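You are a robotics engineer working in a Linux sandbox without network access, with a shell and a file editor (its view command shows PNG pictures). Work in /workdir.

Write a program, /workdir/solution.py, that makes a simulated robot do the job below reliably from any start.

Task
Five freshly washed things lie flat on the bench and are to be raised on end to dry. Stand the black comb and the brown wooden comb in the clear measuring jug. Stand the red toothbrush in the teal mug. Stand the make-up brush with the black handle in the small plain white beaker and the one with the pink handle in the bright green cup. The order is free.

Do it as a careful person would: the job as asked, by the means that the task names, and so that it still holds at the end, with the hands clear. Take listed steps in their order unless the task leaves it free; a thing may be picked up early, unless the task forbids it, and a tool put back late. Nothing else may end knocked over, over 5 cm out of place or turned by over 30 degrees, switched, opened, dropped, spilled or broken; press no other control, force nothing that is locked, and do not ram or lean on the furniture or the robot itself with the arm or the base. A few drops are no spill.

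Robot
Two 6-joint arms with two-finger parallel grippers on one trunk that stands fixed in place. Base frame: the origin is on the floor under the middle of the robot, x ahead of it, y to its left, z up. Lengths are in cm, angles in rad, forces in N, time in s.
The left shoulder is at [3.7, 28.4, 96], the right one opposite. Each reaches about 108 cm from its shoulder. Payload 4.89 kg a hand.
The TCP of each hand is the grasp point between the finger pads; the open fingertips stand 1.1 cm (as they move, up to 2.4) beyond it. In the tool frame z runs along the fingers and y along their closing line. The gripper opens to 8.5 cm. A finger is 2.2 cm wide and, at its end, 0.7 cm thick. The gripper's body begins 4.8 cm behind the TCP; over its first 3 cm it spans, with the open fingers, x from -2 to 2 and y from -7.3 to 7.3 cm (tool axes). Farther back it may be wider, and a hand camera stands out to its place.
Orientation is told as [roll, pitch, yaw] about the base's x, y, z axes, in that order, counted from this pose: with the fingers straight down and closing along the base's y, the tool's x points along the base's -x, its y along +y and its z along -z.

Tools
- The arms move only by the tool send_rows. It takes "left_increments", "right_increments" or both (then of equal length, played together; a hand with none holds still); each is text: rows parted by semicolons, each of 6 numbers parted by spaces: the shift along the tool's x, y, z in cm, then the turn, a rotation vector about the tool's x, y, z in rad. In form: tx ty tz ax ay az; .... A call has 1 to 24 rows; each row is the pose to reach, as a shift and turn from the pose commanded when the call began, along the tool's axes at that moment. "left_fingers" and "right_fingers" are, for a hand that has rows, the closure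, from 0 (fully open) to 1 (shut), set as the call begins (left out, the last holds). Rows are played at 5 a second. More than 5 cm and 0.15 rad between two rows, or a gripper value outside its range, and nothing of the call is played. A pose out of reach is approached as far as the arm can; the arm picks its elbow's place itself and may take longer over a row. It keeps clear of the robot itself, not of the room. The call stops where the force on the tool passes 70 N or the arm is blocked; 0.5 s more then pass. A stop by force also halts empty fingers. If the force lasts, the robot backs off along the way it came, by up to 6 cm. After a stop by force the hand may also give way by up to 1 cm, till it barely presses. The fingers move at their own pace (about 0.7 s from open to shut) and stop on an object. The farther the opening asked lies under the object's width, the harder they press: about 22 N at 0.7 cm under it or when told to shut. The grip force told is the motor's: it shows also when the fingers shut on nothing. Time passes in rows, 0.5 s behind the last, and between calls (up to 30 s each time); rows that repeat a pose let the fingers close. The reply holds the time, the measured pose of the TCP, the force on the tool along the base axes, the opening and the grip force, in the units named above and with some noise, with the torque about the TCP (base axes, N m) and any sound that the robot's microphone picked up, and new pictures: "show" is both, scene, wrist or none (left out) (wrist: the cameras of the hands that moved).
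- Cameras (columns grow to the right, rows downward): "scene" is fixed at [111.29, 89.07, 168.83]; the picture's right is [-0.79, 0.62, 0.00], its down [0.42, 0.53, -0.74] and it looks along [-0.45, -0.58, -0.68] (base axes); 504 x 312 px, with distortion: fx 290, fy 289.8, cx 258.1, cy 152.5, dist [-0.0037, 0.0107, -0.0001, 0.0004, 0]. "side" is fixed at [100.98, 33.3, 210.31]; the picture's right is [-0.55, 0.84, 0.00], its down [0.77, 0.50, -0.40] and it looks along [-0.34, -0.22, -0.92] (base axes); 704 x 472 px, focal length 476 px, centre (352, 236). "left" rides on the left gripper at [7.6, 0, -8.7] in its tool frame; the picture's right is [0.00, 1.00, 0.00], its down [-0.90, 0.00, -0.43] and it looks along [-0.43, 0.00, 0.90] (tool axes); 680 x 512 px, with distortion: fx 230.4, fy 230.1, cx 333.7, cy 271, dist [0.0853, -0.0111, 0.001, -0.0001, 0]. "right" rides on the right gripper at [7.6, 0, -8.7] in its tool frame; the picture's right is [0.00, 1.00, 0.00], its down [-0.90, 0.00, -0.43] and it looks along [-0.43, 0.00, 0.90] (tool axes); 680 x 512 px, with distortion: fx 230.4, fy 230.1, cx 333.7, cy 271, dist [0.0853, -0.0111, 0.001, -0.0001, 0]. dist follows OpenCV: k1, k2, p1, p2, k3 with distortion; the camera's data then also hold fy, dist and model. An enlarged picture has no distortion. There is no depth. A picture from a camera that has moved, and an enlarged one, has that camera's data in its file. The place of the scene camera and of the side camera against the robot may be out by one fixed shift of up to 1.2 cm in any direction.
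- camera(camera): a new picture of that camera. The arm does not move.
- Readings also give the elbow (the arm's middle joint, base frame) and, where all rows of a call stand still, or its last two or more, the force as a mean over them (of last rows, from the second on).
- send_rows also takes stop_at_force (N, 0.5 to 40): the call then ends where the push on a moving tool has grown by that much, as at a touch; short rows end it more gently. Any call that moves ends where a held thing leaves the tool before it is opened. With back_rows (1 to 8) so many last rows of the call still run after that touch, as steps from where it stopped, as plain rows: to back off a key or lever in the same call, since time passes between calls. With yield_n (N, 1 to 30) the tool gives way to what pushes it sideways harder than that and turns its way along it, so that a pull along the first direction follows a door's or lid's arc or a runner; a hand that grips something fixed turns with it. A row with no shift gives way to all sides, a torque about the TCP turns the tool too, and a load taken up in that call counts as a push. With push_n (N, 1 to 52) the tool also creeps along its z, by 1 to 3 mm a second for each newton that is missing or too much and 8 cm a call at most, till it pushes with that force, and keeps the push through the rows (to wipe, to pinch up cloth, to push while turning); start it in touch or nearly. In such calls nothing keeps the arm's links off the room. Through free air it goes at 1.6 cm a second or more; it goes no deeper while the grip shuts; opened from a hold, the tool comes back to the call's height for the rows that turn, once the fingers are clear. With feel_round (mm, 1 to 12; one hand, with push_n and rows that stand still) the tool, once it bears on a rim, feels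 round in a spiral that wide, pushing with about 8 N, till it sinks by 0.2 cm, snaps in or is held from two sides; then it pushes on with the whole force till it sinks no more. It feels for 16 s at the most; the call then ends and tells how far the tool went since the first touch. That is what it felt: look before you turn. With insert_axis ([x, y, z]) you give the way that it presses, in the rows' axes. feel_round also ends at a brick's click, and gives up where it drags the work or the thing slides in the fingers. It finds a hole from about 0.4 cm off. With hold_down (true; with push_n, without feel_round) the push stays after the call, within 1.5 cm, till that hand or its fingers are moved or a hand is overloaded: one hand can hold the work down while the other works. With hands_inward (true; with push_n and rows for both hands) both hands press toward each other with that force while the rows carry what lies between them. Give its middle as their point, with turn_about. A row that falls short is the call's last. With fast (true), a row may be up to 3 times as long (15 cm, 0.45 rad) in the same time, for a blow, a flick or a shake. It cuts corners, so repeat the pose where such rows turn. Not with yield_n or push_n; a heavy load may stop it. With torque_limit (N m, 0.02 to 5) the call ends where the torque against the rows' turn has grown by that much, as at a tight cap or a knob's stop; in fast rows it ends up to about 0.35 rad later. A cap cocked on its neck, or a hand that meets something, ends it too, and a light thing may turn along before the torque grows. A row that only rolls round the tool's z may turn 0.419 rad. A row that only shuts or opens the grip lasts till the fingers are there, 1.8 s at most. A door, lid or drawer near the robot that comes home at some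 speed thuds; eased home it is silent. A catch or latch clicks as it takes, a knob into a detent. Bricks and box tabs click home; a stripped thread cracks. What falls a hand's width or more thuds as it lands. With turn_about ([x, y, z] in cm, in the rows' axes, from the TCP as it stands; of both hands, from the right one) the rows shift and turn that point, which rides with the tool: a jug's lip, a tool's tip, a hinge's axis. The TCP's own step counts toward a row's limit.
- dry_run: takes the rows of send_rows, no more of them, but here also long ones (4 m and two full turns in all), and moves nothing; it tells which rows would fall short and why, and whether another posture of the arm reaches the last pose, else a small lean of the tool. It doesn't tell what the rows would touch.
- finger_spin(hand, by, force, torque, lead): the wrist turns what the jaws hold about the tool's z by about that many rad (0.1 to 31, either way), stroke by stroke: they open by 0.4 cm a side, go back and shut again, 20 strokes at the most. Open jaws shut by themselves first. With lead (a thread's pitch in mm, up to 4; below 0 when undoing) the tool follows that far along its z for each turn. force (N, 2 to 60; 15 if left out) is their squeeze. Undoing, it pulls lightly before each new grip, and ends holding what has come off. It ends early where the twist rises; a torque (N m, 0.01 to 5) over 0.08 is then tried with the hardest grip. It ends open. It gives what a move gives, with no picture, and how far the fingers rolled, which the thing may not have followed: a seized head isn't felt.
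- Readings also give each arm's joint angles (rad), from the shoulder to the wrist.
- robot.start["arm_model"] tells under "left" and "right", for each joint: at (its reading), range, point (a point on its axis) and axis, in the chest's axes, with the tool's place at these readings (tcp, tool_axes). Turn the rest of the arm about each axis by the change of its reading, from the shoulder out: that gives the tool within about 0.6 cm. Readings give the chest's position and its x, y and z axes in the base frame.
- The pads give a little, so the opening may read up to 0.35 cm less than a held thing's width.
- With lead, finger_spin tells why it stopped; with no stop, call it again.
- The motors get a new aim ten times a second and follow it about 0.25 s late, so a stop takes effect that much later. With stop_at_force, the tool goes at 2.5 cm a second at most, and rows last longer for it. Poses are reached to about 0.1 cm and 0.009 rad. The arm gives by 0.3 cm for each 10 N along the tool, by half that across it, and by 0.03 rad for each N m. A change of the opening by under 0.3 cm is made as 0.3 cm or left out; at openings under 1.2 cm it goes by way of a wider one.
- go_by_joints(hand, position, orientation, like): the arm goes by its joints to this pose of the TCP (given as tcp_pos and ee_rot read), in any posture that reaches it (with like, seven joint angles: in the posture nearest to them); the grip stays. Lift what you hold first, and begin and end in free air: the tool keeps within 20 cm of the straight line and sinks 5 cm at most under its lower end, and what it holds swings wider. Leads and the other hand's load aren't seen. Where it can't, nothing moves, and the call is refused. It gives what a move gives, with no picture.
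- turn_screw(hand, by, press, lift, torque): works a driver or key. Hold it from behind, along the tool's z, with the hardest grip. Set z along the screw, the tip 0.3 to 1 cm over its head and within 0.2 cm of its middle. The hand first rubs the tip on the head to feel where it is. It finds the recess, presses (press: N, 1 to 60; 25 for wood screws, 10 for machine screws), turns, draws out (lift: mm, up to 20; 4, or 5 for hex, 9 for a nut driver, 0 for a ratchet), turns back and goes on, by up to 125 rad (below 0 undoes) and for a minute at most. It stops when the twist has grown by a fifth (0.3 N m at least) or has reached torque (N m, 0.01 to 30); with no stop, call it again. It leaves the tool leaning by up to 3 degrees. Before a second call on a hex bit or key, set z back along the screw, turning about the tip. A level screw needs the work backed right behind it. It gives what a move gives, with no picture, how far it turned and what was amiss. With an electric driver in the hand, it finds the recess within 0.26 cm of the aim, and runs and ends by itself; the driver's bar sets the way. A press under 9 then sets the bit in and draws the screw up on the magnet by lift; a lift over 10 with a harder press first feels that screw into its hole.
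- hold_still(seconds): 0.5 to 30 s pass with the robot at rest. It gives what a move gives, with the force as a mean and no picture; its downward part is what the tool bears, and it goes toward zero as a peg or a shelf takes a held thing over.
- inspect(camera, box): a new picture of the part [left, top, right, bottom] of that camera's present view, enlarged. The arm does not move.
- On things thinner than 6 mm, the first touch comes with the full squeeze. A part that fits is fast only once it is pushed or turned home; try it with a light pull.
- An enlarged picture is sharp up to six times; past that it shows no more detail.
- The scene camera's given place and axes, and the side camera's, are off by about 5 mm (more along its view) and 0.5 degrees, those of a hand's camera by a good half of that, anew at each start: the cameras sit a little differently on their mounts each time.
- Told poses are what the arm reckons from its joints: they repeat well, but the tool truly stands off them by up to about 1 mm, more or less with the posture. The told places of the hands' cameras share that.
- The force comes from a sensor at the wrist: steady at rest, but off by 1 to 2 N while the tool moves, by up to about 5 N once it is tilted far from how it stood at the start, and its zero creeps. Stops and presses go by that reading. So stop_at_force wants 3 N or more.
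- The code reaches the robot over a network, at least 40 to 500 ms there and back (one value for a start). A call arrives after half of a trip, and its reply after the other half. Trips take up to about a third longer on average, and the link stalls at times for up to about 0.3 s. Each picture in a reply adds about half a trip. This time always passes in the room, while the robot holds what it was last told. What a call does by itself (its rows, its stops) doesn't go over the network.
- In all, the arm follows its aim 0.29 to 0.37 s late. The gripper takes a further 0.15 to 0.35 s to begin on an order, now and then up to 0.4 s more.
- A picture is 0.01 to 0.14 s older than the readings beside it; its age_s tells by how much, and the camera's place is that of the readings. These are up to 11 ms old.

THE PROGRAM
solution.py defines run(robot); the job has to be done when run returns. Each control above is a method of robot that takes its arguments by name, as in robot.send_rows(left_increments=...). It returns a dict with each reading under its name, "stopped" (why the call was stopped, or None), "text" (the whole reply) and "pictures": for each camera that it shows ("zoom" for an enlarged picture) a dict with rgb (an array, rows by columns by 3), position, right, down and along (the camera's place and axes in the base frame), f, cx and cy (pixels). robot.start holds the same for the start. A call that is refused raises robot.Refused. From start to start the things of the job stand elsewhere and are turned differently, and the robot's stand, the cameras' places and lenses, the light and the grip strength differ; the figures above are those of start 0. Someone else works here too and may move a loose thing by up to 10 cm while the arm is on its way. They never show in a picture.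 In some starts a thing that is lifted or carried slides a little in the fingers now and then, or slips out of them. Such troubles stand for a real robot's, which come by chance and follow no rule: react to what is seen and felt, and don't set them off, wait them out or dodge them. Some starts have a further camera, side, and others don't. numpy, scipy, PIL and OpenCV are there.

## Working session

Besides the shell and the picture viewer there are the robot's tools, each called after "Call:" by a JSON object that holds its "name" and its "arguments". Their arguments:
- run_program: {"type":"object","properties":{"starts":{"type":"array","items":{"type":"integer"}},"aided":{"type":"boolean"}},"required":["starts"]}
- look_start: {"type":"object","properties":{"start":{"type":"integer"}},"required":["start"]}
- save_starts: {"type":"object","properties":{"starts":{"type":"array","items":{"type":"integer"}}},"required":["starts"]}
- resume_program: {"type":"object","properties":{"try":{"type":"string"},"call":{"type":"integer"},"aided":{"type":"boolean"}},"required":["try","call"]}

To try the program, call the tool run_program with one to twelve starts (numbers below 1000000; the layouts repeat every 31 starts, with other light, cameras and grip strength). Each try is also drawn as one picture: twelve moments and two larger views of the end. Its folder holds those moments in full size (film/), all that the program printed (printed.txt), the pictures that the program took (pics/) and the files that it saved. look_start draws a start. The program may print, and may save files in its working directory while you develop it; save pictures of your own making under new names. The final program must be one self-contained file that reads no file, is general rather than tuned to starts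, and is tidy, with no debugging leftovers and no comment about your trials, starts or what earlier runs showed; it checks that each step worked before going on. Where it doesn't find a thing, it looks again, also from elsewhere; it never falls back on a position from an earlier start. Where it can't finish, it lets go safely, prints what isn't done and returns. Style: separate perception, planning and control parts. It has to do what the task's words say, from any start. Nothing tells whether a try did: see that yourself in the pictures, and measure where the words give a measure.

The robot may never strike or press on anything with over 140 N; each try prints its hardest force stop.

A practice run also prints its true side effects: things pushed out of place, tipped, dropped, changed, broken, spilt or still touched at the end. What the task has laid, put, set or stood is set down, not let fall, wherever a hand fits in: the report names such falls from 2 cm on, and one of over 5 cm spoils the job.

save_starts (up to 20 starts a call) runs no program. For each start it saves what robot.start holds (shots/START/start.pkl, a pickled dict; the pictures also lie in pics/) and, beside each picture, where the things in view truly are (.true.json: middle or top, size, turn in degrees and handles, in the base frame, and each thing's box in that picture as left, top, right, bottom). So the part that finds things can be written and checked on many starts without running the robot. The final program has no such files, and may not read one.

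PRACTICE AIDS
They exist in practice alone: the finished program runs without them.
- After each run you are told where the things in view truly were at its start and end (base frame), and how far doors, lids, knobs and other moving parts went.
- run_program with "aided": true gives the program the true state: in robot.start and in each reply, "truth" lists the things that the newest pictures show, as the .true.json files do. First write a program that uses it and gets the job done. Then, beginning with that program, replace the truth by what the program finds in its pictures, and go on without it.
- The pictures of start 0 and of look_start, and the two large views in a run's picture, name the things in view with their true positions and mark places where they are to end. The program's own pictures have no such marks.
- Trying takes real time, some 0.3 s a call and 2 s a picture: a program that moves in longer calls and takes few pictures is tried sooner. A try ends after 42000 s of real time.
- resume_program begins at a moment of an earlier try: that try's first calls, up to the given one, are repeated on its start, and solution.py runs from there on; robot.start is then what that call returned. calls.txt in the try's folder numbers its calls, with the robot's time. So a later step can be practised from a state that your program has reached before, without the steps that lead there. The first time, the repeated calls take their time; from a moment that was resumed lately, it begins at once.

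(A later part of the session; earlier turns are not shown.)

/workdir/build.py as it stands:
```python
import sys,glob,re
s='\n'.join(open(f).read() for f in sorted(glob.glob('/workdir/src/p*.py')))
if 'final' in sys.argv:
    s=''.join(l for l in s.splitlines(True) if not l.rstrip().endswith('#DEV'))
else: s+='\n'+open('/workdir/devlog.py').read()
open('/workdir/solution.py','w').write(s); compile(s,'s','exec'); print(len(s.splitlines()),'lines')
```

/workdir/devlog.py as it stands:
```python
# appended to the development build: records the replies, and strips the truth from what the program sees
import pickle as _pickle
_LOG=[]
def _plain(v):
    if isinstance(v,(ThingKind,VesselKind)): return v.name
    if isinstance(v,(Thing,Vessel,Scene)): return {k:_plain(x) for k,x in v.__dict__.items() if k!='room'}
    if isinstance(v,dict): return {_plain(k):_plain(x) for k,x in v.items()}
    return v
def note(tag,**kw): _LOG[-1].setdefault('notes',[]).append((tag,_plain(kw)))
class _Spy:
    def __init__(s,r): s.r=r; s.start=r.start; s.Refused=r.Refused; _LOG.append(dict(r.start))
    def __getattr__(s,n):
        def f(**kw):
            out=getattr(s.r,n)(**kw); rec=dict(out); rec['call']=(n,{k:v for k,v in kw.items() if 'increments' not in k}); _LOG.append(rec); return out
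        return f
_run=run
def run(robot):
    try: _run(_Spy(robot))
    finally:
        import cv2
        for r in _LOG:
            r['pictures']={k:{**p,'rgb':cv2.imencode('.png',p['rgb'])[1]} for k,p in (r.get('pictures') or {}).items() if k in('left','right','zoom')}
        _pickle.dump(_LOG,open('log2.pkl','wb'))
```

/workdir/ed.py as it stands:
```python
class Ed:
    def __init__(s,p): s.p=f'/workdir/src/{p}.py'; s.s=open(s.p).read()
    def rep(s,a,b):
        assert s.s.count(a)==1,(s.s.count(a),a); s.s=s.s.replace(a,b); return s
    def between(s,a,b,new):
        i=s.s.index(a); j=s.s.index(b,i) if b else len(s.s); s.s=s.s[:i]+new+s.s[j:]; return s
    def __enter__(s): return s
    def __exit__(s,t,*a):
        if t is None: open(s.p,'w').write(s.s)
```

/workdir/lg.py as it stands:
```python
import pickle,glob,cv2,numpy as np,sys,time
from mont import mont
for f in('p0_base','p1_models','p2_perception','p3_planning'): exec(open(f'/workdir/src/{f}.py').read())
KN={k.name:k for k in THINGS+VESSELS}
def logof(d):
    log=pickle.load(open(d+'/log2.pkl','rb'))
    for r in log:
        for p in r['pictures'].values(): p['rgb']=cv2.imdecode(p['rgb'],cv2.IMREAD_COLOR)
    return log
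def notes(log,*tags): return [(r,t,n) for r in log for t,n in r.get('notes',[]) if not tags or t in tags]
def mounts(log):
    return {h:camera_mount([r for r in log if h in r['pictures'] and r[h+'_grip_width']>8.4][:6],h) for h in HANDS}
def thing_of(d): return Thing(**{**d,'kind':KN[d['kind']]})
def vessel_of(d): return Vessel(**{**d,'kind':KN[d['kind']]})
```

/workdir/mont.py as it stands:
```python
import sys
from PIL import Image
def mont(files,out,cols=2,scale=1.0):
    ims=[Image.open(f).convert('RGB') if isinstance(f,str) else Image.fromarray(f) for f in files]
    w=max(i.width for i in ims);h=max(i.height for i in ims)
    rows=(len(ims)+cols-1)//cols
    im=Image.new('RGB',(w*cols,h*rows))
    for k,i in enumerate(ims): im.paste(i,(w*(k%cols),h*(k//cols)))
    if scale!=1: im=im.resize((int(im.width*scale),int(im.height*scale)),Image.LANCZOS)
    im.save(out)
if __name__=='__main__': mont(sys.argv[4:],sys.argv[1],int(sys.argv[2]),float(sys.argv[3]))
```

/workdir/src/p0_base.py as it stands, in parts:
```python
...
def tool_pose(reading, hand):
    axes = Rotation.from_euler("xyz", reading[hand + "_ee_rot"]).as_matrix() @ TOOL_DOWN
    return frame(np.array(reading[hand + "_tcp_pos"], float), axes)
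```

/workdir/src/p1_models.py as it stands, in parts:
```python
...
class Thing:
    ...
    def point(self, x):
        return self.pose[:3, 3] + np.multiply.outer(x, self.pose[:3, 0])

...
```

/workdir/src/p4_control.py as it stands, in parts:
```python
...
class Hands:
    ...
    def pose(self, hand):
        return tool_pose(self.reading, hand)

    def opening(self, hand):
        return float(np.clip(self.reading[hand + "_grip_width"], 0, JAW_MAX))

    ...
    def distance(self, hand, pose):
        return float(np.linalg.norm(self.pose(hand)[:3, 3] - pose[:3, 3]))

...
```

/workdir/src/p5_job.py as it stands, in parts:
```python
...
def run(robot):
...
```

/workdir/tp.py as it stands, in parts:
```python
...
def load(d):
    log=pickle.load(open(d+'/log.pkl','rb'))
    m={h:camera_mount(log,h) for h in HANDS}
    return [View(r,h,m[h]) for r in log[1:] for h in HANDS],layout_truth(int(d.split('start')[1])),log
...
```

View /tmp/a.png

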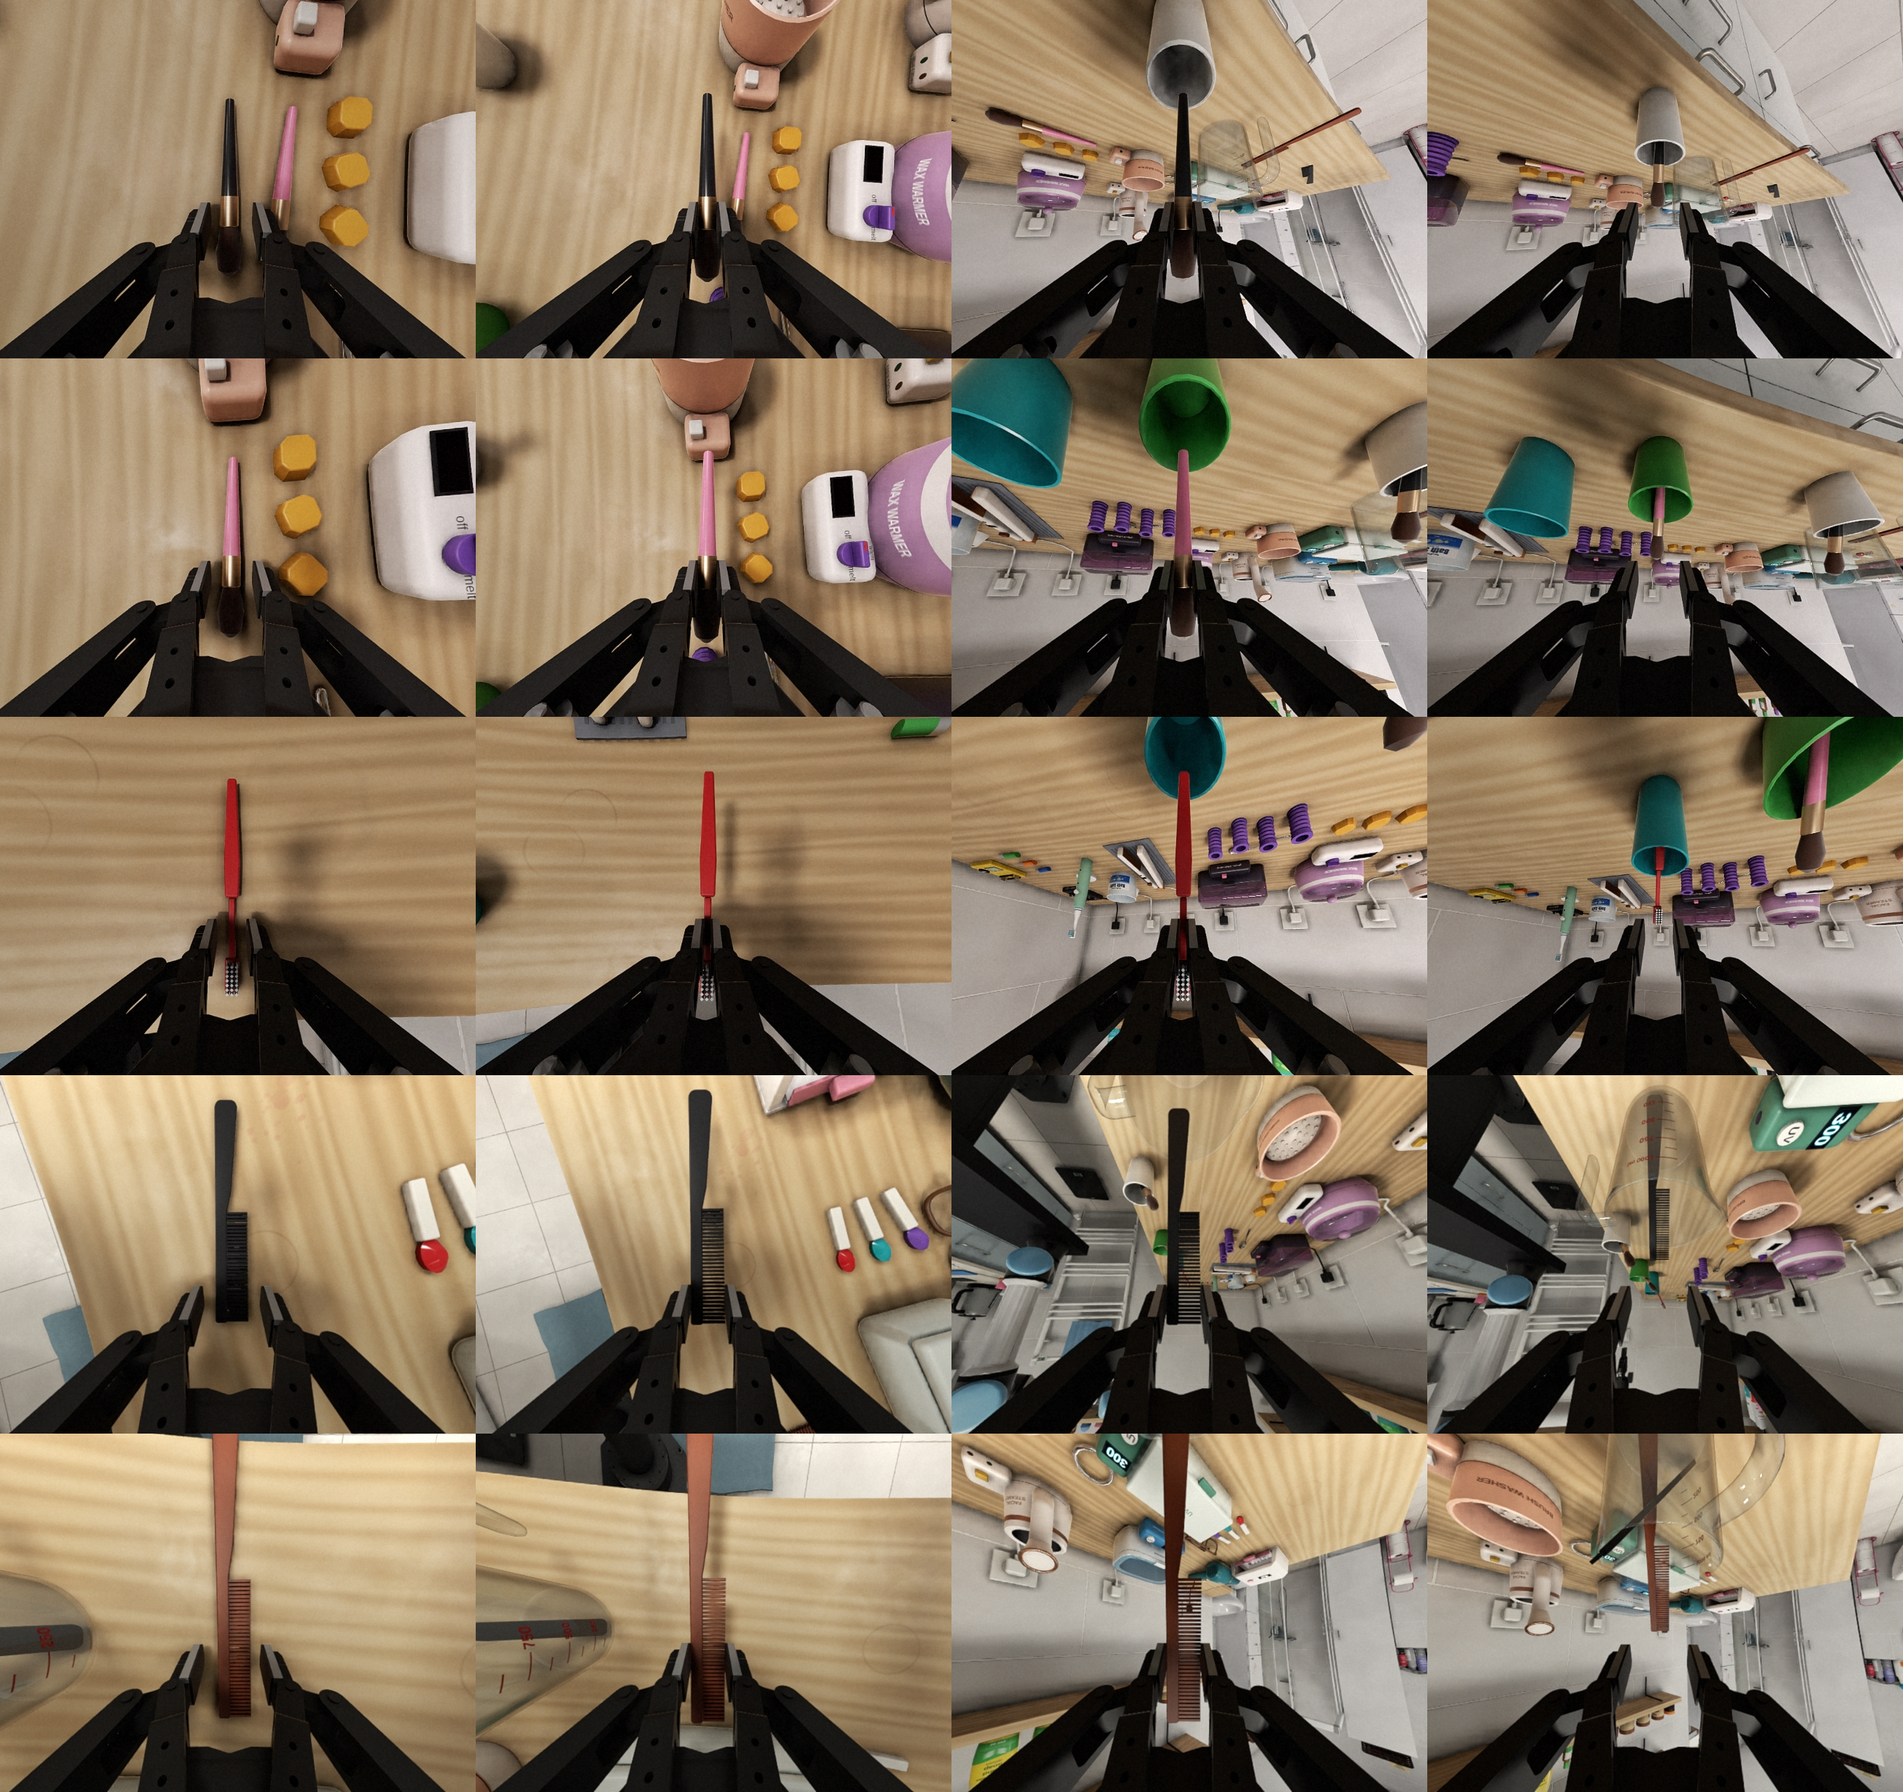

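```bash
cd /workdir && python3 - <<'E'
from ed import Ed
with Ed('p5_job') as e:
    e.rep("            moved = np","            if seen is None or seen.score < .4: print(kind.name, 'not seen'); return\n            moved = np")
    e.rep("""        print('  touch', not free, 'dz %.2f z %.2f' % (dz, sc.height), f0, 'grip', H.opening(hand), H.reading[hand + '_grasp_force'], H.reading[hand + '_ft_force'])""",
     """        if free or abs(dz + sc.height - 85.85) > .2 or abs(H.opening(hand) - kind.width) > .15: print('  touch', not free, 'dz %.2f' % (dz + sc.height - 86), 'grip', H.opening(hand))""")
    e.rep("""        print('  down', ok, H.opening(hand), H.reading['stopped'])""","""        if not ok: print('  down stop %.1f' % H.distance(hand, P), H.opening(hand))""")
    e.rep("            print(kind.name, hand,","            if moved > .6 or plan.cost > 12: print(kind.name, hand,")
    e.rep("print('  lost', H.opening(hand), ok)","print(kind.name, 'lost at lift', H.opening(hand), ok)")
    e.rep("print('  lost', H.opening(hand));","print(kind.name, 'lost on way', H.opening(hand));")
E
python3 build.py
```

```text
1179 lines
```

Call:
{"name": "run_program", "arguments": {"starts": [1,2,3,4,5,6], "aided": true}}

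```text
start 1: the program ran to its end; ended at 370 s after 119 calls; force stops 0; side effects: none; picture: runs/008_start1/film.png
truly, at the start (base frame, cm): toothbrush middle [83.5, -50.8, 86.7], turned 64.0 degrees; tooth mug top [85.1, -31.5, 86.5], turned -30.0 degrees; comb middle [83.9, 49.8, 86.2], turned -92.0 degrees; bench jug top [71.7, 16.0, 86.4], turned 163.0 degrees; comb middle [69.0, 41.0, 86.2], turned -60.0 degrees; make-up brush middle [91.3, -11.0, 87.0], turned -86.0 degrees; rinse beaker top [78.6, -4.4, 86.5], turned -144.0 degrees; make-up brush middle [96.2, -11.0, 87.0], turned -95.0 degrees; soda cup top [71.2, -29.2, 86.5], turned -101.0 degrees; bench jug middle [70.3, 16.4, 93.2], turned 163.0 degrees; weighing cup middle [71.2, -29.2, 89.8], turned -101.0 degrees; rinsing beaker middle [78.6, -4.4, 90.0], turned -144.0 degrees; tooth mug middle [85.1, -31.5, 91.0], turned -30.0 degrees
truly, at the end (base frame, cm): toothbrush middle [86.8, -39.7, 86.7], turned 68.0 degrees; tooth mug top [85.1, -31.5, 86.5], turned -30.0 degrees; comb middle [71.8, 12.4, 95.5], turned 90.0 degrees; bench jug top [71.7, 16.0, 86.4], turned 163.0 degrees; comb middle [75.0, 19.3, 98.2], turned -137.0 degrees; make-up brush middle [80.2, -4.2, 93.5], turned 12.0 degrees; rinse beaker top [78.6, -4.4, 86.5], turned -144.0 degrees; make-up brush middle [72.9, -29.2, 92.7], turned 2.0 degrees; soda cup top [71.2, -29.2, 86.5], turned -101.0 degrees; ultraviolet steriliser box start button middle [92.8, 20.9, 91.2], slid to -0.0 (shut 0.0, open 0.3); bench jug middle [70.3, 16.4, 93.2], turned 163.0 degrees; heated roller middle [96.2, -40.1, 89.0], turned -90.0 degrees; brush washer pad middle [97.0, 8.0, 89.3], turned to 0.0 degrees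 (shut 0.0, open 360.0); heated roller middle [95.0, -34.9, 89.0], turned -90.0 degrees; brush washer middle [97.0, 6.4, 89.8], turned -90.0 degrees; tooth mug middle [85.1, -31.5, 91.0], turned -30.0 degrees
truly, parts that move: ultraviolet steriliser box start button slides from 0 (shut) to 3 (open) mm: -0 at the start, -0 to -0 on the way, -0 at the end; electric toothbrush power button slides from 0 (shut) to 3 (open) mm: -0 at the start, -0 to -0 on the way, -0 at the end; brush washer pad turns from 0 (shut) to 360 (open) degrees: 0 at the start, 0 to 0 on the way, 0 at the end; brush washer switch slides from 0 (shut) to 18 (open) mm: 0 at the start, 0 to 0 on the way, 0 at the end; ultraviolet steriliser box lid turns from 0 (shut) to 100 (open) degrees: -0 at the start, -0 to -0 on the way, -0 at the end; wax warmer dial turns from 0 (shut) to 180 (open) degrees: 0 at the start, 0 to 0 on the way, 0 at the end; nail lamp tray slides from 0 (shut) to 100 (open) mm: 0 at the start, 0 to 0 on the way, 0 at the end
  touch False dz -0.00 grip 1.57
  touch False dz 0.07 grip 1.57
  touch False dz 0.09 grip 0.61
  travel False 0.1 stopped in row 10 (right hand): the held thing left the tool; the commanded pose is now the measured one
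red toothbrush lost on way 0.0
  touch False dz 0.05 grip 2.82
  touch False dz 0.04 grip 2.82

start 2: the program ran to its end; ended at 356 s after 127 calls; force stops 0; side effects: none; picture: runs/008_start2/film.png
truly, at the start (base frame, cm): toothbrush middle [72.5, -57.1, 86.7], turned -81.0 degrees; tooth mug top [70.7, -42.3, 86.5], turned 77.0 degrees; comb middle [79.6, 39.4, 86.2], turned 72.0 degrees; bench jug top [67.2, 16.5, 86.4], turned 5.0 degrees; comb middle [66.1, 57.1, 86.2], turned 109.0 degrees; make-up brush middle [86.3, -11.0, 87.0], turned -86.0 degrees; rinse beaker top [75.3, -2.6, 86.5], turned -163.0 degrees; make-up brush middle [91.2, -11.0, 87.0], turned -95.0 degrees; soda cup top [74.1, -12.9, 86.5], turned -4.0 degrees; bench jug middle [68.7, 16.6, 93.2], turned 5.0 degrees; weighing cup middle [74.1, -12.9, 89.8], turned -4.0 degrees; tooth mug middle [70.7, -42.3, 91.0], turned 77.0 degrees; rinsing beaker middle [75.3, -2.6, 90.0], turned -163.0 degrees; ultraviolet steriliser box start button middle [87.8, 20.9, 91.2], slid to -0.0 (shut 0.0, open 0.3); heated roller middle [90.0, -24.5, 89.0], turned -90.0 degrees
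truly, at the end (base frame, cm): toothbrush middle [72.8, -43.0, 95.3], turned -14.0 degrees; tooth mug top [70.7, -42.3, 86.5], turned 77.0 degrees; comb middle [67.8, 15.8, 94.4], turned 125.0 degrees; bench jug top [67.2, 16.5, 86.4], turned 5.0 degrees; comb middle [69.5, 20.7, 98.2], turned -119.0 degrees; make-up brush middle [76.6, -2.3, 93.3], turned 18.0 degrees; rinse beaker top [75.3, -2.6, 86.5], turned -163.0 degrees; make-up brush middle [75.7, -12.3, 92.7], turned 25.0 degrees; soda cup top [74.1, -12.9, 86.5], turned -3.0 degrees; ultraviolet steriliser box start button middle [87.8, 20.9, 91.2], slid to -0.0 (shut 0.0, open 0.3); brush washer pad middle [92.0, 8.0, 89.3], turned to 0.0 degrees (shut 0.0, open 360.0); heated roller middle [91.2, -40.1, 89.0], turned -90.0 degrees; brush washer middle [92.0, 6.4, 89.8], turned -90.0 degrees; bench jug middle [68.7, 16.6, 93.2], turned 5.0 degrees; heated roller middle [90.0, -34.9, 89.0], turned -90.0 degrees; brush washer switch middle [90.8, 1.1, 89.3], slid to 0.0 (shut 0.0, open 1.8)
truly, parts that move: ultraviolet steriliser box start button slides from 0 (shut) to 3 (open) mm: -0 at the start, -0 to -0 on the way, -0 at the end; brush washer pad turns from 0 (shut) to 360 (open) degrees: 0 at the start, 0 to 0 on the way, 0 at the end; ultraviolet steriliser box lid turns from 0 (shut) to 100 (open) degrees: -0 at the start, -0 to -0 on the way, -0 at the end; brush washer switch slides from 0 (shut) to 18 (open) mm: 0 at the start, 0 to 0 on the way, 0 at the end; wax warmer dial turns from 0 (shut) to 180 (open) degrees: 0 at the start, 0 to 0 on the way, 0 at the end; straightener arm turns from 0 (shut) to 9 (open) degrees: 9 at the start, 9 to 9 on the way, 9 at the end
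  touch False dz 0.01 grip 1.57
  touch False dz 0.05 grip 1.57
  touch False dz 0.08 grip 0.59
  touch False dz 0.06 grip 2.8
  touch False dz 0.04 grip 2.8

start 3: the program ran to its end; ended at 415 s after 128 calls; force stops 0; side effects: none; picture: runs/008_start3/film.png
truly, at the start (base frame, cm): toothbrush middle [71.7, -58.2, 86.7], turned -174.0 degrees; tooth mug top [76.7, -39.5, 86.5], turned -24.0 degrees; comb middle [70.6, 57.3, 86.2], turned 88.0 degrees; bench jug top [61.1, 15.1, 86.4], turned 174.0 degrees; comb middle [59.5, 37.3, 86.2], turned -121.0 degrees; make-up brush middle [81.3, -11.0, 87.0], turned -86.0 degrees; rinse beaker top [56.7, -1.3, 86.5], turned -166.0 degrees; make-up brush middle [86.2, -11.0, 87.0], turned -95.0 degrees; soda cup top [73.7, -21.6, 86.5], turned 88.0 degrees; bench jug middle [59.6, 15.2, 93.2], turned 174.0 degrees; rinsing beaker middle [56.7, -1.3, 90.0], turned -166.0 degrees; weighing cup middle [73.7, -21.6, 89.8], turned 88.0 degrees; tooth mug middle [76.7, -39.5, 91.0], turned -24.0 degrees; ultraviolet steriliser box start button middle [82.8, 20.9, 91.2], slid to -0.0 (shut 0.0, open 0.3); heated roller middle [85.0, -24.5, 89.0], turned -90.0 degrees; heated roller middle [86.2, -29.7, 89.0], turned -90.0 degrees
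truly, at the end (base frame, cm): toothbrush middle [78.4, -39.7, 94.8], turned -6.0 degrees; tooth mug top [76.7, -39.5, 86.5], turned -24.0 degrees; comb middle [60.2, 11.6, 95.6], turned 76.0 degrees; bench jug top [61.1, 15.1, 86.4], turned 174.0 degrees; comb middle [64.6, 18.3, 98.1], turned -135.0 degrees; make-up brush middle [57.8, -0.5, 93.3], turned 35.0 degrees; rinse beaker top [56.7, -1.3, 86.5], turned -166.0 degrees; make-up brush middle [75.4, -21.4, 92.7], turned 12.0 degrees; soda cup top [73.7, -21.6, 86.5], turned 88.0 degrees; ultraviolet steriliser box start button middle [82.8, 20.9, 91.2], slid to -0.0 (shut 0.0, open 0.3); brush washer pad middle [87.0, 8.0, 89.3], turned to 0.0 degrees (shut 0.0, open 360.0); heated roller middle [86.2, -40.1, 89.0], turned -90.0 degrees; brush washer middle [87.0, 6.4, 89.8], turned -90.0 degrees; tooth mug middle [76.7, -39.5, 91.0], turned -24.0 degrees; brush washer switch middle [85.8, 1.1, 89.3], slid to 0.0 (shut 0.0, open 1.8); heated roller middle [85.0, -34.9, 89.0], turned -90.0 degrees
truly, parts that move: ultraviolet steriliser box start button slides from 0 (shut) to 3 (open) mm: -0 at the start, -0 to -0 on the way, -0 at the end; brush washer pad turns from 0 (shut) to 360 (open) degrees: 0 at the start, 0 to 0 on the way, 0 at the end; brush washer switch slides from 0 (shut) to 18 (open) mm: 0 at the start, 0 to 0 on the way, 0 at the end; ultraviolet steriliser box lid turns from 0 (shut) to 100 (open) degrees: -0 at the start, -0 to -0 on the way, -0 at the end; nail lamp timer button slides from 0 (shut) to 3 (open) mm: -0 at the start, -0 to -0 on the way, -0 at the end; wax warmer dial turns from 0 (shut) to 180 (open) degrees: 0 at the start, 0 to 0 on the way, 0 at the end; straightener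 arm turns from 0 (shut) to 9 (open) degrees: 9 at the start, 9 to 9 on the way, 9 at the end
  touch False dz -0.00 grip 1.52
  touch False dz 0.01 grip 1.52
  touch False dz -0.01 grip 0.59
  touch False dz -0.00 grip 2.81
  touch False dz 0.01 grip 2.81

start 4: the program ran to its end; ended at 353 s after 127 calls; force stops 0; side effects: none; picture: runs/008_start4/film.png
truly, at the start (base frame, cm): toothbrush middle [72.2, -53.6, 86.7], turned -73.0 degrees; tooth mug top [75.1, -25.5, 86.5], turned 16.0 degrees; comb middle [75.0, 45.0, 86.2], turned -90.0 degrees; bench jug top [67.4, 11.7, 86.4], turned 95.0 degrees; comb middle [61.8, 46.2, 86.2], turned -107.0 degrees; make-up brush middle [86.3, -6.0, 87.0], turned -86.0 degrees; rinse beaker top [77.0, -11.6, 86.5], turned 81.0 degrees; make-up brush middle [91.2, -6.0, 87.0], turned -95.0 degrees; soda cup top [63.4, -8.2, 86.5], turned 150.0 degrees; bench jug middle [67.3, 13.1, 93.2], turned 95.0 degrees; weighing cup middle [63.4, -8.2, 89.8], turned 150.0 degrees; tooth mug middle [75.1, -25.5, 91.0], turned 16.0 degrees; ultraviolet steriliser box start button middle [87.8, 25.9, 91.2], slid to -0.0 (shut 0.0, open 0.3); rinsing beaker middle [77.0, -11.6, 90.0], turned 81.0 degrees; brush washer pad middle [92.0, 13.0, 89.3], turned to 0.0 degrees (shut 0.0, open 360.0)
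truly, at the end (base frame, cm): toothbrush middle [76.8, -25.1, 94.8], turned 12.0 degrees; tooth mug top [75.1, -25.5, 86.5], turned 16.0 degrees; comb middle [68.1, 10.8, 94.4], turned 149.0 degrees; bench jug top [67.4, 11.7, 86.4], turned 95.0 degrees; comb middle [68.1, 14.1, 96.5], turned -95.0 degrees; make-up brush middle [78.3, -11.0, 93.3], turned 34.0 degrees; rinse beaker top [77.1, -11.6, 86.5], turned 81.0 degrees; make-up brush middle [65.1, -7.7, 92.7], turned 28.0 degrees; soda cup top [63.4, -8.2, 86.5], turned 150.0 degrees; ultraviolet steriliser box start button middle [87.8, 25.9, 91.2], slid to -0.0 (shut 0.0, open 0.3); brush washer pad middle [92.0, 13.0, 89.3], turned to 0.0 degrees (shut 0.0, open 360.0); toothbrush head middle [93.8, -73.0, 104.9], turned -90.0 degrees; brush washer switch middle [90.8, 6.1, 89.3], slid to 0.0 (shut 0.0, open 1.8); brush washer middle [92.0, 11.4, 89.8], turned -90.0 degrees; heated roller middle [91.2, -35.1, 89.0], turned -90.0 degrees; bench jug middle [67.3, 13.1, 93.2], turned 95.0 degrees
truly, parts that move: ultraviolet steriliser box start button slides from 0 (shut) to 3 (open) mm: -0 at the start, -0 to -0 on the way, -0 at the end; brush washer pad turns from 0 (shut) to 360 (open) degrees: 0 at the start, 0 to 0 on the way, 0 at the end; electric toothbrush power button slides from 0 (shut) to 3 (open) mm: -0 at the start, -0 to -0 on the way, -0 at the end; brush washer switch slides from 0 (shut) to 18 (open) mm: 0 at the start, 0 to 0 on the way, 0 at the end; ultraviolet steriliser box lid turns from 0 (shut) to 100 (open) degrees: -0 at the start, -0 to -0 on the way, -0 at the end; wax warmer dial turns from 0 (shut) to 180 (open) degrees: 0 at the start, 0 to 0 on the way, 0 at the end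; straightener arm turns from 0 (shut) to 9 (open) degrees: 9 at the start, 9 to 9 on the way, 9 at the end; nail lamp tray slides from 0 (shut) to 100 (open) mm: 0 at the start, 0 to 0 on the way, 0 at the end
  down stop 0.2 1.52
  down stop 0.3 0.6

start 5: the program ran to its end; ended at 351 s after 126 calls; force stops 0; side effects: none; picture: runs/008_start5/film.png
truly, at the start (base frame, cm): toothbrush middle [69.5, -59.1, 86.7], turned -58.0 degrees; tooth mug top [62.0, -35.0, 86.5], turned 154.0 degrees; comb middle [75.1, 48.0, 86.2], turned 61.0 degrees; bench jug top [67.8, 13.7, 86.4], turned -15.0 degrees; comb middle [69.2, 28.8, 86.2], turned 161.0 degrees; make-up brush middle [86.3, -16.0, 87.0], turned -86.0 degrees; rinse beaker top [62.1, -3.5, 86.5], turned 65.0 degrees; make-up brush middle [91.2, -16.0, 87.0], turned -95.0 degrees; soda cup top [64.8, -18.2, 86.5], turned -35.0 degrees; tooth mug middle [62.0, -35.0, 91.0], turned 154.0 degrees; bench jug middle [69.2, 13.3, 93.2], turned -15.0 degrees; weighing cup middle [64.8, -18.2, 89.8], turned -35.0 degrees; rinsing beaker middle [62.1, -3.5, 90.0], turned 65.0 degrees; heated roller middle [90.0, -39.9, 89.0], turned -90.0 degrees; ultraviolet steriliser box start button middle [87.8, 15.9, 91.2], slid to -0.0 (shut 0.0, open 0.3); ultraviolet steriliser box lid middle [89.9, 29.0, 91.7], turned to -0.0 degrees (shut 0.0, open 100.0)
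truly, at the end (base frame, cm): toothbrush middle [63.7, -35.1, 94.8], turned -4.0 degrees; tooth mug top [62.0, -35.0, 86.5], turned 154.0 degrees; comb middle [67.8, 12.8, 94.4], turned 91.0 degrees; bench jug top [67.8, 13.7, 86.4], turned -15.0 degrees; comb middle [72.1, 16.0, 98.3], turned -150.0 degrees; make-up brush middle [63.4, -3.1, 93.3], turned 14.0 degrees; rinse beaker top [62.1, -3.5, 86.5], turned 65.0 degrees; make-up brush middle [66.5, -17.5, 92.7], turned 27.0 degrees; soda cup top [64.9, -18.2, 86.5], turned -35.0 degrees; ultraviolet steriliser box start button middle [87.8, 15.9, 91.2], slid to -0.0 (shut 0.0, open 0.3); heated roller middle [91.2, -45.1, 89.0], turned -90.0 degrees; heated roller middle [90.0, -39.9, 89.0], turned -90.0 degrees; ultraviolet steriliser box lid middle [89.9, 29.0, 91.7], turned to -0.0 degrees (shut 0.0, open 100.0); bench jug middle [69.2, 13.3, 93.2], turned -15.0 degrees; brush washer pad middle [92.0, 3.0, 89.3], turned to 0.0 degrees (shut 0.0, open 360.0); ultraviolet steriliser box middle [90.0, 26.6, 88.5], turned -90.0 degrees
truly, parts that move: ultraviolet steriliser box start button slides from 0 (shut) to 3 (open) mm: -0 at the start, -0 to -0 on the way, -0 at the end; ultraviolet steriliser box lid turns from 0 (shut) to 100 (open) degrees: -0 at the start, -0 to -0 on the way, -0 at the end; brush washer pad turns from 0 (shut) to 360 (open) degrees: 0 at the start, 0 to 0 on the way, 0 at the end; brush washer switch slides from 0 (shut) to 18 (open) mm: 0 at the start, 0 to 0 on the way, 0 at the end; nail lamp timer button slides from 0 (shut) to 3 (open) mm: -0 at the start, -0 to -0 on the way, -0 at the end; wax warmer dial turns from 0 (shut) to 180 (open) degrees: 0 at the start, 0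 to 0 on the way, 0 at the end; straightener arm turns from 0 (shut) to 9 (open) degrees: 9 at the start, 9 to 9 on the way, 9 at the end; bench second top drawer slides from 0 (shut) to 400 (open) mm: 0 at the start, 0 to 0 on the way, 0 at the end
  down stop 0.2 0.59

start 6: the program ran to its end; ended at 347 s after 122 calls; force stops 0; side effects: none; picture: runs/008_start6/film.png
truly, at the start (base frame, cm): toothbrush middle [60.9, -37.3, 86.7], turned 84.0 degrees; tooth mug top [71.4, -32.9, 86.5], turned -53.0 degrees; comb middle [72.3, 64.3, 86.2], turned -149.0 degrees; bench jug top [70.2, 18.2, 86.4], turned -98.0 degrees; comb middle [67.9, 43.9, 86.2], turned -86.0 degrees; make-up brush middle [86.3, -6.0, 87.0], turned -86.0 degrees; rinse beaker top [77.6, 1.0, 86.5], turned -178.0 degrees; make-up brush middle [91.2, -6.0, 87.0], turned -95.0 degrees; soda cup top [73.6, -11.9, 86.5], turned 69.0 degrees; bench jug middle [70.0, 16.8, 93.2], turned -98.0 degrees; weighing cup middle [73.6, -11.9, 89.8], turned 69.0 degrees; tooth mug middle [71.4, -32.9, 91.0], turned -53.0 degrees; rinsing beaker middle [77.6, 1.0, 90.0], turned -178.0 degrees; ultraviolet steriliser box start button middle [87.8, 25.9, 91.2], slid to -0.0 (shut 0.0, open 0.3); heated roller middle [90.0, -19.5, 89.0], turned -90.0 degrees; heated roller middle [91.2, -24.7, 89.0], turned -90.0 degrees
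truly, at the end (base frame, cm): toothbrush middle [73.1, -32.7, 94.8], turned 14.0 degrees; tooth mug top [71.4, -32.9, 86.5], turned -53.0 degrees; comb middle [71.9, 64.7, 86.2], turned -146.0 degrees; bench jug top [70.2, 18.2, 86.4], turned -98.0 degrees; comb middle [72.5, 17.5, 96.5], turned 166.0 degrees; make-up brush middle [78.9, 1.5, 93.3], turned 17.0 degrees; rinse beaker top [77.6, 1.0, 86.5], turned -178.0 degrees; make-up brush middle [75.3, -11.2, 92.7], turned 25.0 degrees; soda cup top [73.7, -11.9, 86.5], turned 69.0 degrees; ultraviolet steriliser box start button middle [87.8, 25.9, 91.2], slid to -0.0 (shut 0.0, open 0.3); brush washer pad middle [92.0, 13.0, 89.3], turned to 0.0 degrees (shut 0.0, open 360.0); brush washer switch middle [90.8, 6.1, 89.3], slid to 0.0 (shut 0.0, open 1.8); brush washer middle [92.0, 11.5, 89.8], turned -90.0 degrees; bench jug middle [70.0, 16.8, 93.2], turned -98.0 degrees; heated roller middle [91.2, -35.1, 89.0], turned -90.0 degrees; rinsing beaker middle [77.6, 1.0, 90.0], turned -178.0 degrees
truly, parts that move: ultraviolet steriliser box start button slides from 0 (shut) to 3 (open) mm: -0 at the start, -0 to -0 on the way, -0 at the end; electric toothbrush power button slides from 0 (shut) to 3 (open) mm: -0 at the start, -0 to -0 on the way, -0 at the end; brush washer switch slides from 0 (shut) to 18 (open) mm: 0 at the start, 0 to 0 on the way, 0 at the end; ultraviolet steriliser box lid turns from 0 (shut) to 100 (open) degrees: -0 at the start, -0 to -0 on the way, -0 at the end; brush washer pad turns from 0 (shut) to 360 (open) degrees: 0 at the start, 0 to 0 on the way, 0 at the end; wax warmer dial turns from 0 (shut) to 180 (open) degrees: 0 at the start, 0 to 0 on the way, 0 at the end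; nail lamp tray slides from 0 (shut) to 100 (open) mm: 0 at the start, 0 to 0 on the way, 0 at the end; nail lamp timer button slides from 0 (shut) to 3 (open) mm: -0 at the start, -0 to -0 on the way, -0 at the end
  touch False dz -0.11 grip 1.56
black comb left [17.2   0.35  0.    0.  ] cost 4 seen 0.48 moved 4.23
black comb left [16.    0.21  0.    0.  ] cost 6 seen 0.48 moved 3.35
black comb left [16.    0.35  0.    0.  ] cost 4 seen 0.48 moved 2.95
  touch False dz -0.21 grip 0.0
black comb lost at lift 0.0 True
  touch False dz -0.19 grip 2.81
```

```bash
cd /workdir
python3 - <<'E'
exec(open('/workdir/lg.py').read())
log=logof('/workdir/runs/008_start6')
ims=[r['pictures'][n['hand']]['rgb'] for r,t,n in notes(log,'hover','low') if n['kind']=='black comb']
for r,t,n in notes(log,'hover','low'):
    if n['kind']=='black comb': print(t,[ (x['centre'],x['yaw']) for x in r['truth'] if x['name']=='comb'])
log=logof('/workdir/runs/008_start1')
ims+=[r['pictures'][n['hand']]['rgb'] for r,t,n in notes(log,'lifted','over') if n['kind']=='red toothbrush']
for r in log:
    if r.get('stopped'): print(r['time'],r['stopped'],r['right_tcp_pos'],r['right_ee_rot'],r['text'][:300])
mont(ims,'/tmp/a.png',3,0.8)
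E
```

```text
hover [([72.3, 64.3, 86.2], -149.0), ([67.9, 43.9, 86.2], -86.0)]
hover [([72.3, 64.3, 86.2], -149.0), ([67.9, 43.9, 86.2], -86.0)]
hover [([72.3, 64.3, 86.2], -149.0), ([67.9, 43.9, 86.2], -86.0)]
low [([72.3, 64.3, 86.2], -149.0), ([67.9, 43.9, 86.2], -86.0)]
194.9 stopped in row 10 (right hand): the held thing left the tool; the commanded pose is now the measured one [82.16, -46.0, 112.87] [0.0, 0.463, 1.105] time: 194.9
left_tcp_pos: [54.88, 57.94, 121.81]
left_ee_rot: [-0.003, -0.005, 0.002]
left_ft_force: [1.2, -0.3, 1.3]
left_ft_torque: [0.05, 0.18, -0.01]
left_grip_width: 8.51
left_grasp_force: 0.1
left_joint angles: [-0.581, 0.024, 0.0, 1.354, 1.381, 1.564, -0.579]
left_elbow: [7.3, 41.99, 138.51]
```

View /tmp/a.png

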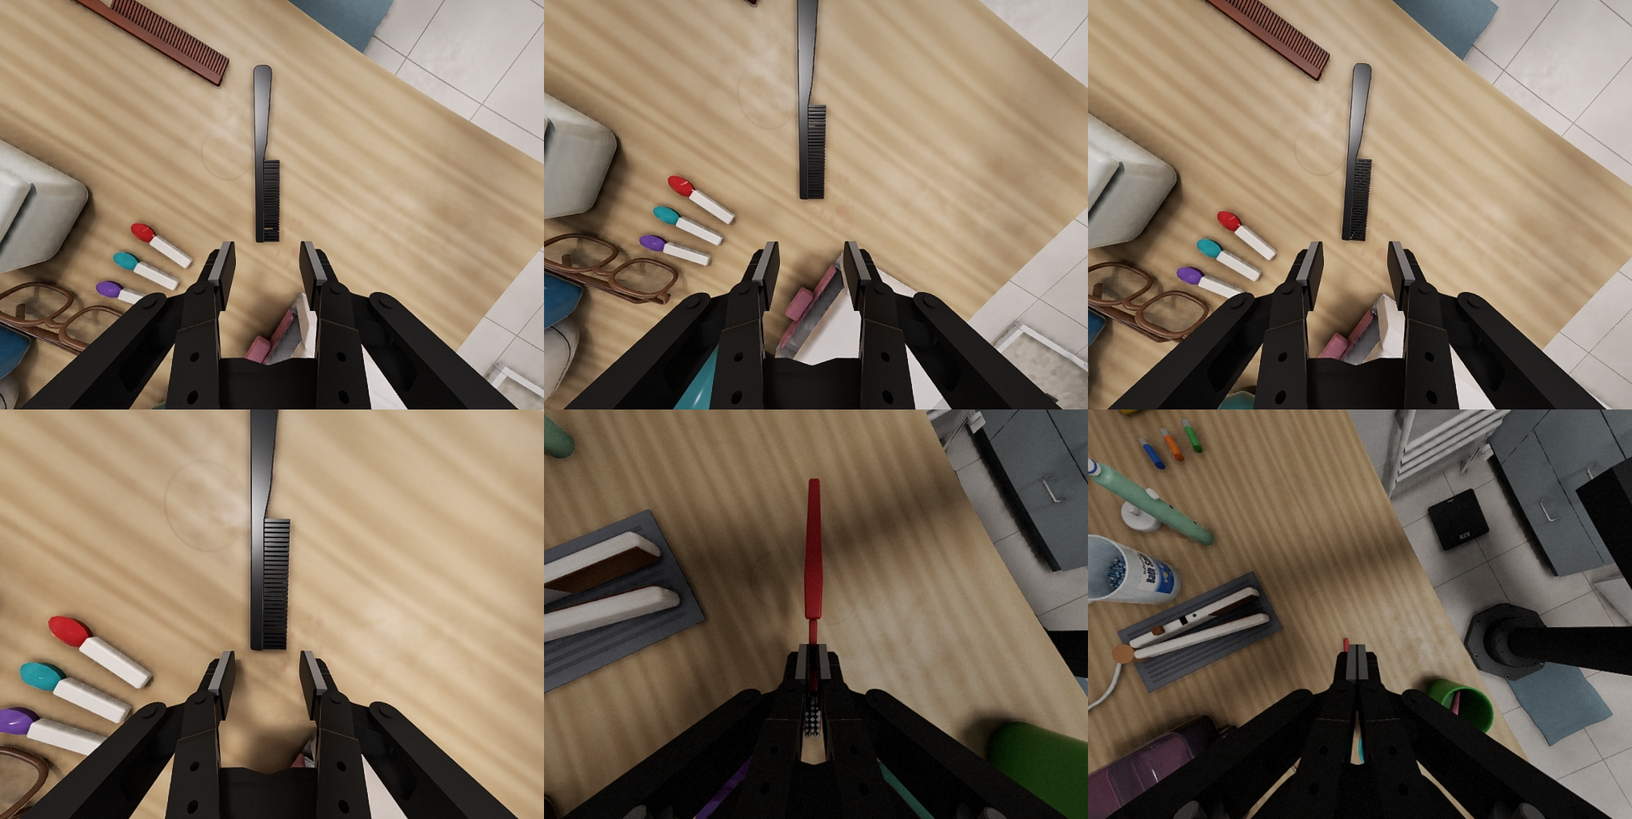

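```bash
cd /workdir && cat >> lg.py <<'E'
def true_thing(r,kind,near=None):
    nm={'comb':'comb','brush':'make-up brush','toothbrush':'toothbrush'}[kind.name.split()[-1]]
    c=[x for x in r.get('truth',[]) if x['name']==nm and 'size' in x and abs(x['size'][0]-kind.length)<1.5]
    if near is not None: c.sort(key=lambda x:np.linalg.norm(x['centre']-near))
    return c[0] if c else None
E
cat > t6.py <<'E'
exec(open('/workdir/lg.py').read())
for d in sys.argv[1:]:
    log=pickle.load(open(d+'/log2.pkl','rb'));s=d[5:]
    for r,t,n in notes(log,'lifted','over','down'):
        k=KN[n['kind']];T=tool_pose(r,n['hand']);th=Thing(k,T@n['hold']);c=th.point(k.length/2);x=true_thing(r,k,c)
        if t=='lifted': s+='\n  '+k.name[:9]
        if x: s+=f" | {t[:2]} {((x['centre']-c)@th.pose[:3,:3]).round(1)} t{x['tilt']-np.degrees(abs(np.arcsin(th.pose[2,0]))):.0f}"
    print(s)
E
python3 t6.py runs/007* runs/008_start[1-5]
```

```text
007_start0
  black mak | li [-0.   0.   0.5] t5 | ov [ 0.  -0.1  0.4] t-2 | do [-0.  -0.1  0.3] t-3
  pink make | li [0.1 0.1 0.4] t6 | ov [-0.   0.1  0.3] t-3 | do [-0.   0.1  0.3] t-3
  red tooth | li [-0.   0.   0.5] t-0 | ov [-0.  -0.1  0.5] t1 | do [0.1 0.  0.5] t0
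  black com | li [ 0.2 -0.1  0.2] t-0 | ov [ 0.2 -0.  -0.4] t4 | do [ 0.2 -0.  -0.4] t4
  brown com | li [ 0.  -0.1  0.3] t-0 | ov [ 0.  -0.1  0.3] t-0 | do [ 0.  -0.   0.2] t0
008_start1
  black mak | li [-0.1 -0.  -0.3] t5 | ov [-0.2  0.1 -0.3] t-2 | do [-0.1  0.  -0.3] t-2
  pink make | li [-0.2  0.1 -0.3] t7 | ov [-0.1  0.1 -0.3] t-3 | do [-0.1  0.1 -0.3] t-3
  red tooth | li [-0.   0.  -0.2] t-0 | ov [ 11.7  -1.3 -24.5] t-1
  black com | li [-0.1  0.  -0.5] t-0 | ov [-0.1  0.1 -0.5] t-0 | do [-0.1  0.  -0.5] t-0
  brown com | li [-0.2  0.  -0.5] t-0 | ov [-0.2  0.1 -0.5] t-0 | do [-0.2  0.1 -0.6] t-0
008_start2
  black mak | li [-0.1  0.  -0.3] t6 | ov [-0.1  0.  -0.3] t-2 | do [-0.2  0.  -0.3] t-2
  pink make | li [-0.1  0.2 -0.3] t6 | ov [-0.1  0.1 -0.3] t-2 | do [-0.1  0.1 -0.3] t-3
  red tooth | li [-0.1 -0.  -0.2] t-0 | ov [-0.2 -0.1 -0.3] t0 | do [-0.1 -0.1 -0.3] t-0
  black com | li [-0.   0.  -0.5] t-0 | ov [ 0.   0.  -0.5] t0 | do [ 0.  -0.  -0.6] t0
  brown com | li [-0.2  0.  -0.5] t-0 | ov [-0.1  0.1 -0.5] t0 | do [-0.2  0.  -0.5] t-0
008_start3
  black mak | li [-0.   0.  -0.3] t-2 | ov [-0.   0.  -0.3] t-3 | do [-0.1 -0.  -0.3] t-2
  pink make | li [ 0.   0.1 -0.3] t6 | ov [-0.   0.  -0.3] t-3 | do [-0.   0.  -0.3] t-2
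  red tooth | li [ 0.2  0.  -0.2] t-0 | ov [ 0.2 -0.1 -0.2] t0 | do [ 0.2 -0.1 -0.2] t0
  black com | li [-0.1 -0.2 -0.6] t-0 | ov [-0.2 -0.2 -0.5] t-0 | do [-0.1 -0.1 -0.5] t-0
  brown com | li [-0.3  0.1 -0.5] t-0 | ov [-0.3 -0.  -0.5] t0 | do [-0.3  0.1 -0.5] t0
008_start4
  black mak | li [ 0.  -0.1  0.4] t6 | ov [0.  0.  0.4] t-2 | do [0.1 0.  0.4] t-2
  pink make | li [-0.1  0.1  0.4] t6 | ov [-0.1  0.   0.4] t-3 | do [-0.   0.1  0.4] t-2
  red tooth | li [-0.3  0.   0.5] t-0 | ov [-0.2 -0.   0.5] t-0 | do [-0.2  0.   0.6] t0
  black com | li [ 0.3 -0.   0.3] t-0 | ov [0.3 0.  0.2] t-0 | do [0.3 0.1 0.3] t-0
  brown com | li [0.3 0.  0.3] t-0 | ov [0.2 0.  0.3] t-0 | do [ 0.3 -0.   0.2] t0
008_start5
  black mak | li [-0.1  0.   0.2] t7 | ov [-0.1 -0.   0.1] t-2 | do [-0.1 -0.1  0.1] t-2
  pink make | li [0.  0.1 0.1] t6 | ov [-0.1  0.  -0.3] t-1 | do [-0.   0.1 -0.2] t-1
  red tooth | li [-0.2  0.1  0.3] t-0 | ov [-0.3 -0.   0. ] t3 | do [-0.2  0.1  0.1] t2
  black com | li [0.1 0.2 0. ] t-0 | ov [ 0.   0.  -0.4] t2 | do [ 0.   0.1 -0.4] t2
  brown com | li [-0. -0.  0.] t-0 | ov [ 0.  -0.1 -0.4] t4 | do [ 0.1 -0.  -0.5] t4
```

```bash
cd /workdir
python3 - <<'E'
exec(open('/workdir/lg.py').read())
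for d in sorted(glob.glob('/workdir/runs/00[78]*')):
    log=pickle.load(open(d+'/log2.pkl','rb'));s=d[14:]
    for r,t,n in notes(log,'down'):
        k=KN[n['kind']];th=Thing(k,tool_pose(r,n['hand'])@n['hold']);c=th.point(k.length/2)
        seq=[true_thing(q,k,c) for q in log if q.get('time',0)>=r['time'] and q['pictures']]
        seq=[90-x['tilt'] for x in seq if x and np.linalg.norm(x['centre']-c)<7]
        s+=f' | {k.name[:7]} {seq[:3]+seq[-1:]}'
    print(s)
print([x for x in log[-1]['truth']][:4])
E
```

```text
007_start0 | black m [17, 30, 30, 30] | pink ma [17, 41, 41, 41] | red too [14, 28, 28, 28] | black c [16, 34, 34, 34] | brown c [14, 34, 34, 34]
008_start1 | black m [16, 25, 25, 25] | pink ma [17, 41, 41, 41] | black c [14, 18, 18, 18] | brown c [14, 13, 13, 13]
008_start2 | black m [16, 30, 30, 30] | pink ma [17, 40, 40, 40] | red too [14, 17, 17, 17] | black c [20, 35, 35, 35] | brown c [8, 10, 10, 10]
008_start3 | black m [16, 31, 31, 31] | pink ma [16, 39, 39, 39] | red too [14, 28, 28, 28] | black c [14, 17, 17, 17] | brown c [14, 14, 14, 14]
008_start4 | black m [16, 31, 31, 31] | pink ma [22, 40, 40, 40] | red too [14, 28, 28, 28] | black c [20, 35, 35, 34] | brown c [8, 34, 34, 34]
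008_start5 | black m [16, 31, 31, 31] | pink ma [15, 27, 27, 27] | red too [12, 28, 28, 28] | black c [18, 35, 35, 35] | brown c [4, 8, 8, 8]
008_start6 | black m [17, 30, 30, 30] | pink ma [16, 41, 41, 41] | red too [13, 28, 28, 28] | brown c [20, 34, 34, 34]
[{'name': 'toothbrush', 'centre': [73.1, -32.7, 94.8], 'size': [18.0, 1.4, 1.5], 'yaw': 14.0, 'tilt': 62, 'foot_top_z': [86.5, 103.1]}, {'name': 'tooth mug', 'top': [71.4, -32.9, 86.5], 'size': [4.0, 4.0], 'yaw': -53.0}, {'name': 'comb', 'centre': [71.9, 64.7, 86.2], 'size': [19.0, 2.8, 0.5], 'yaw': -146.0, 'tilt': 0, 'foot_top_z': [86.0, 86.5]}, {'name': 'bench jug', 'top': [70.2, 18.2, 86.4], 'size': [7.2, 7.2], 'yaw': -98.0}]
```

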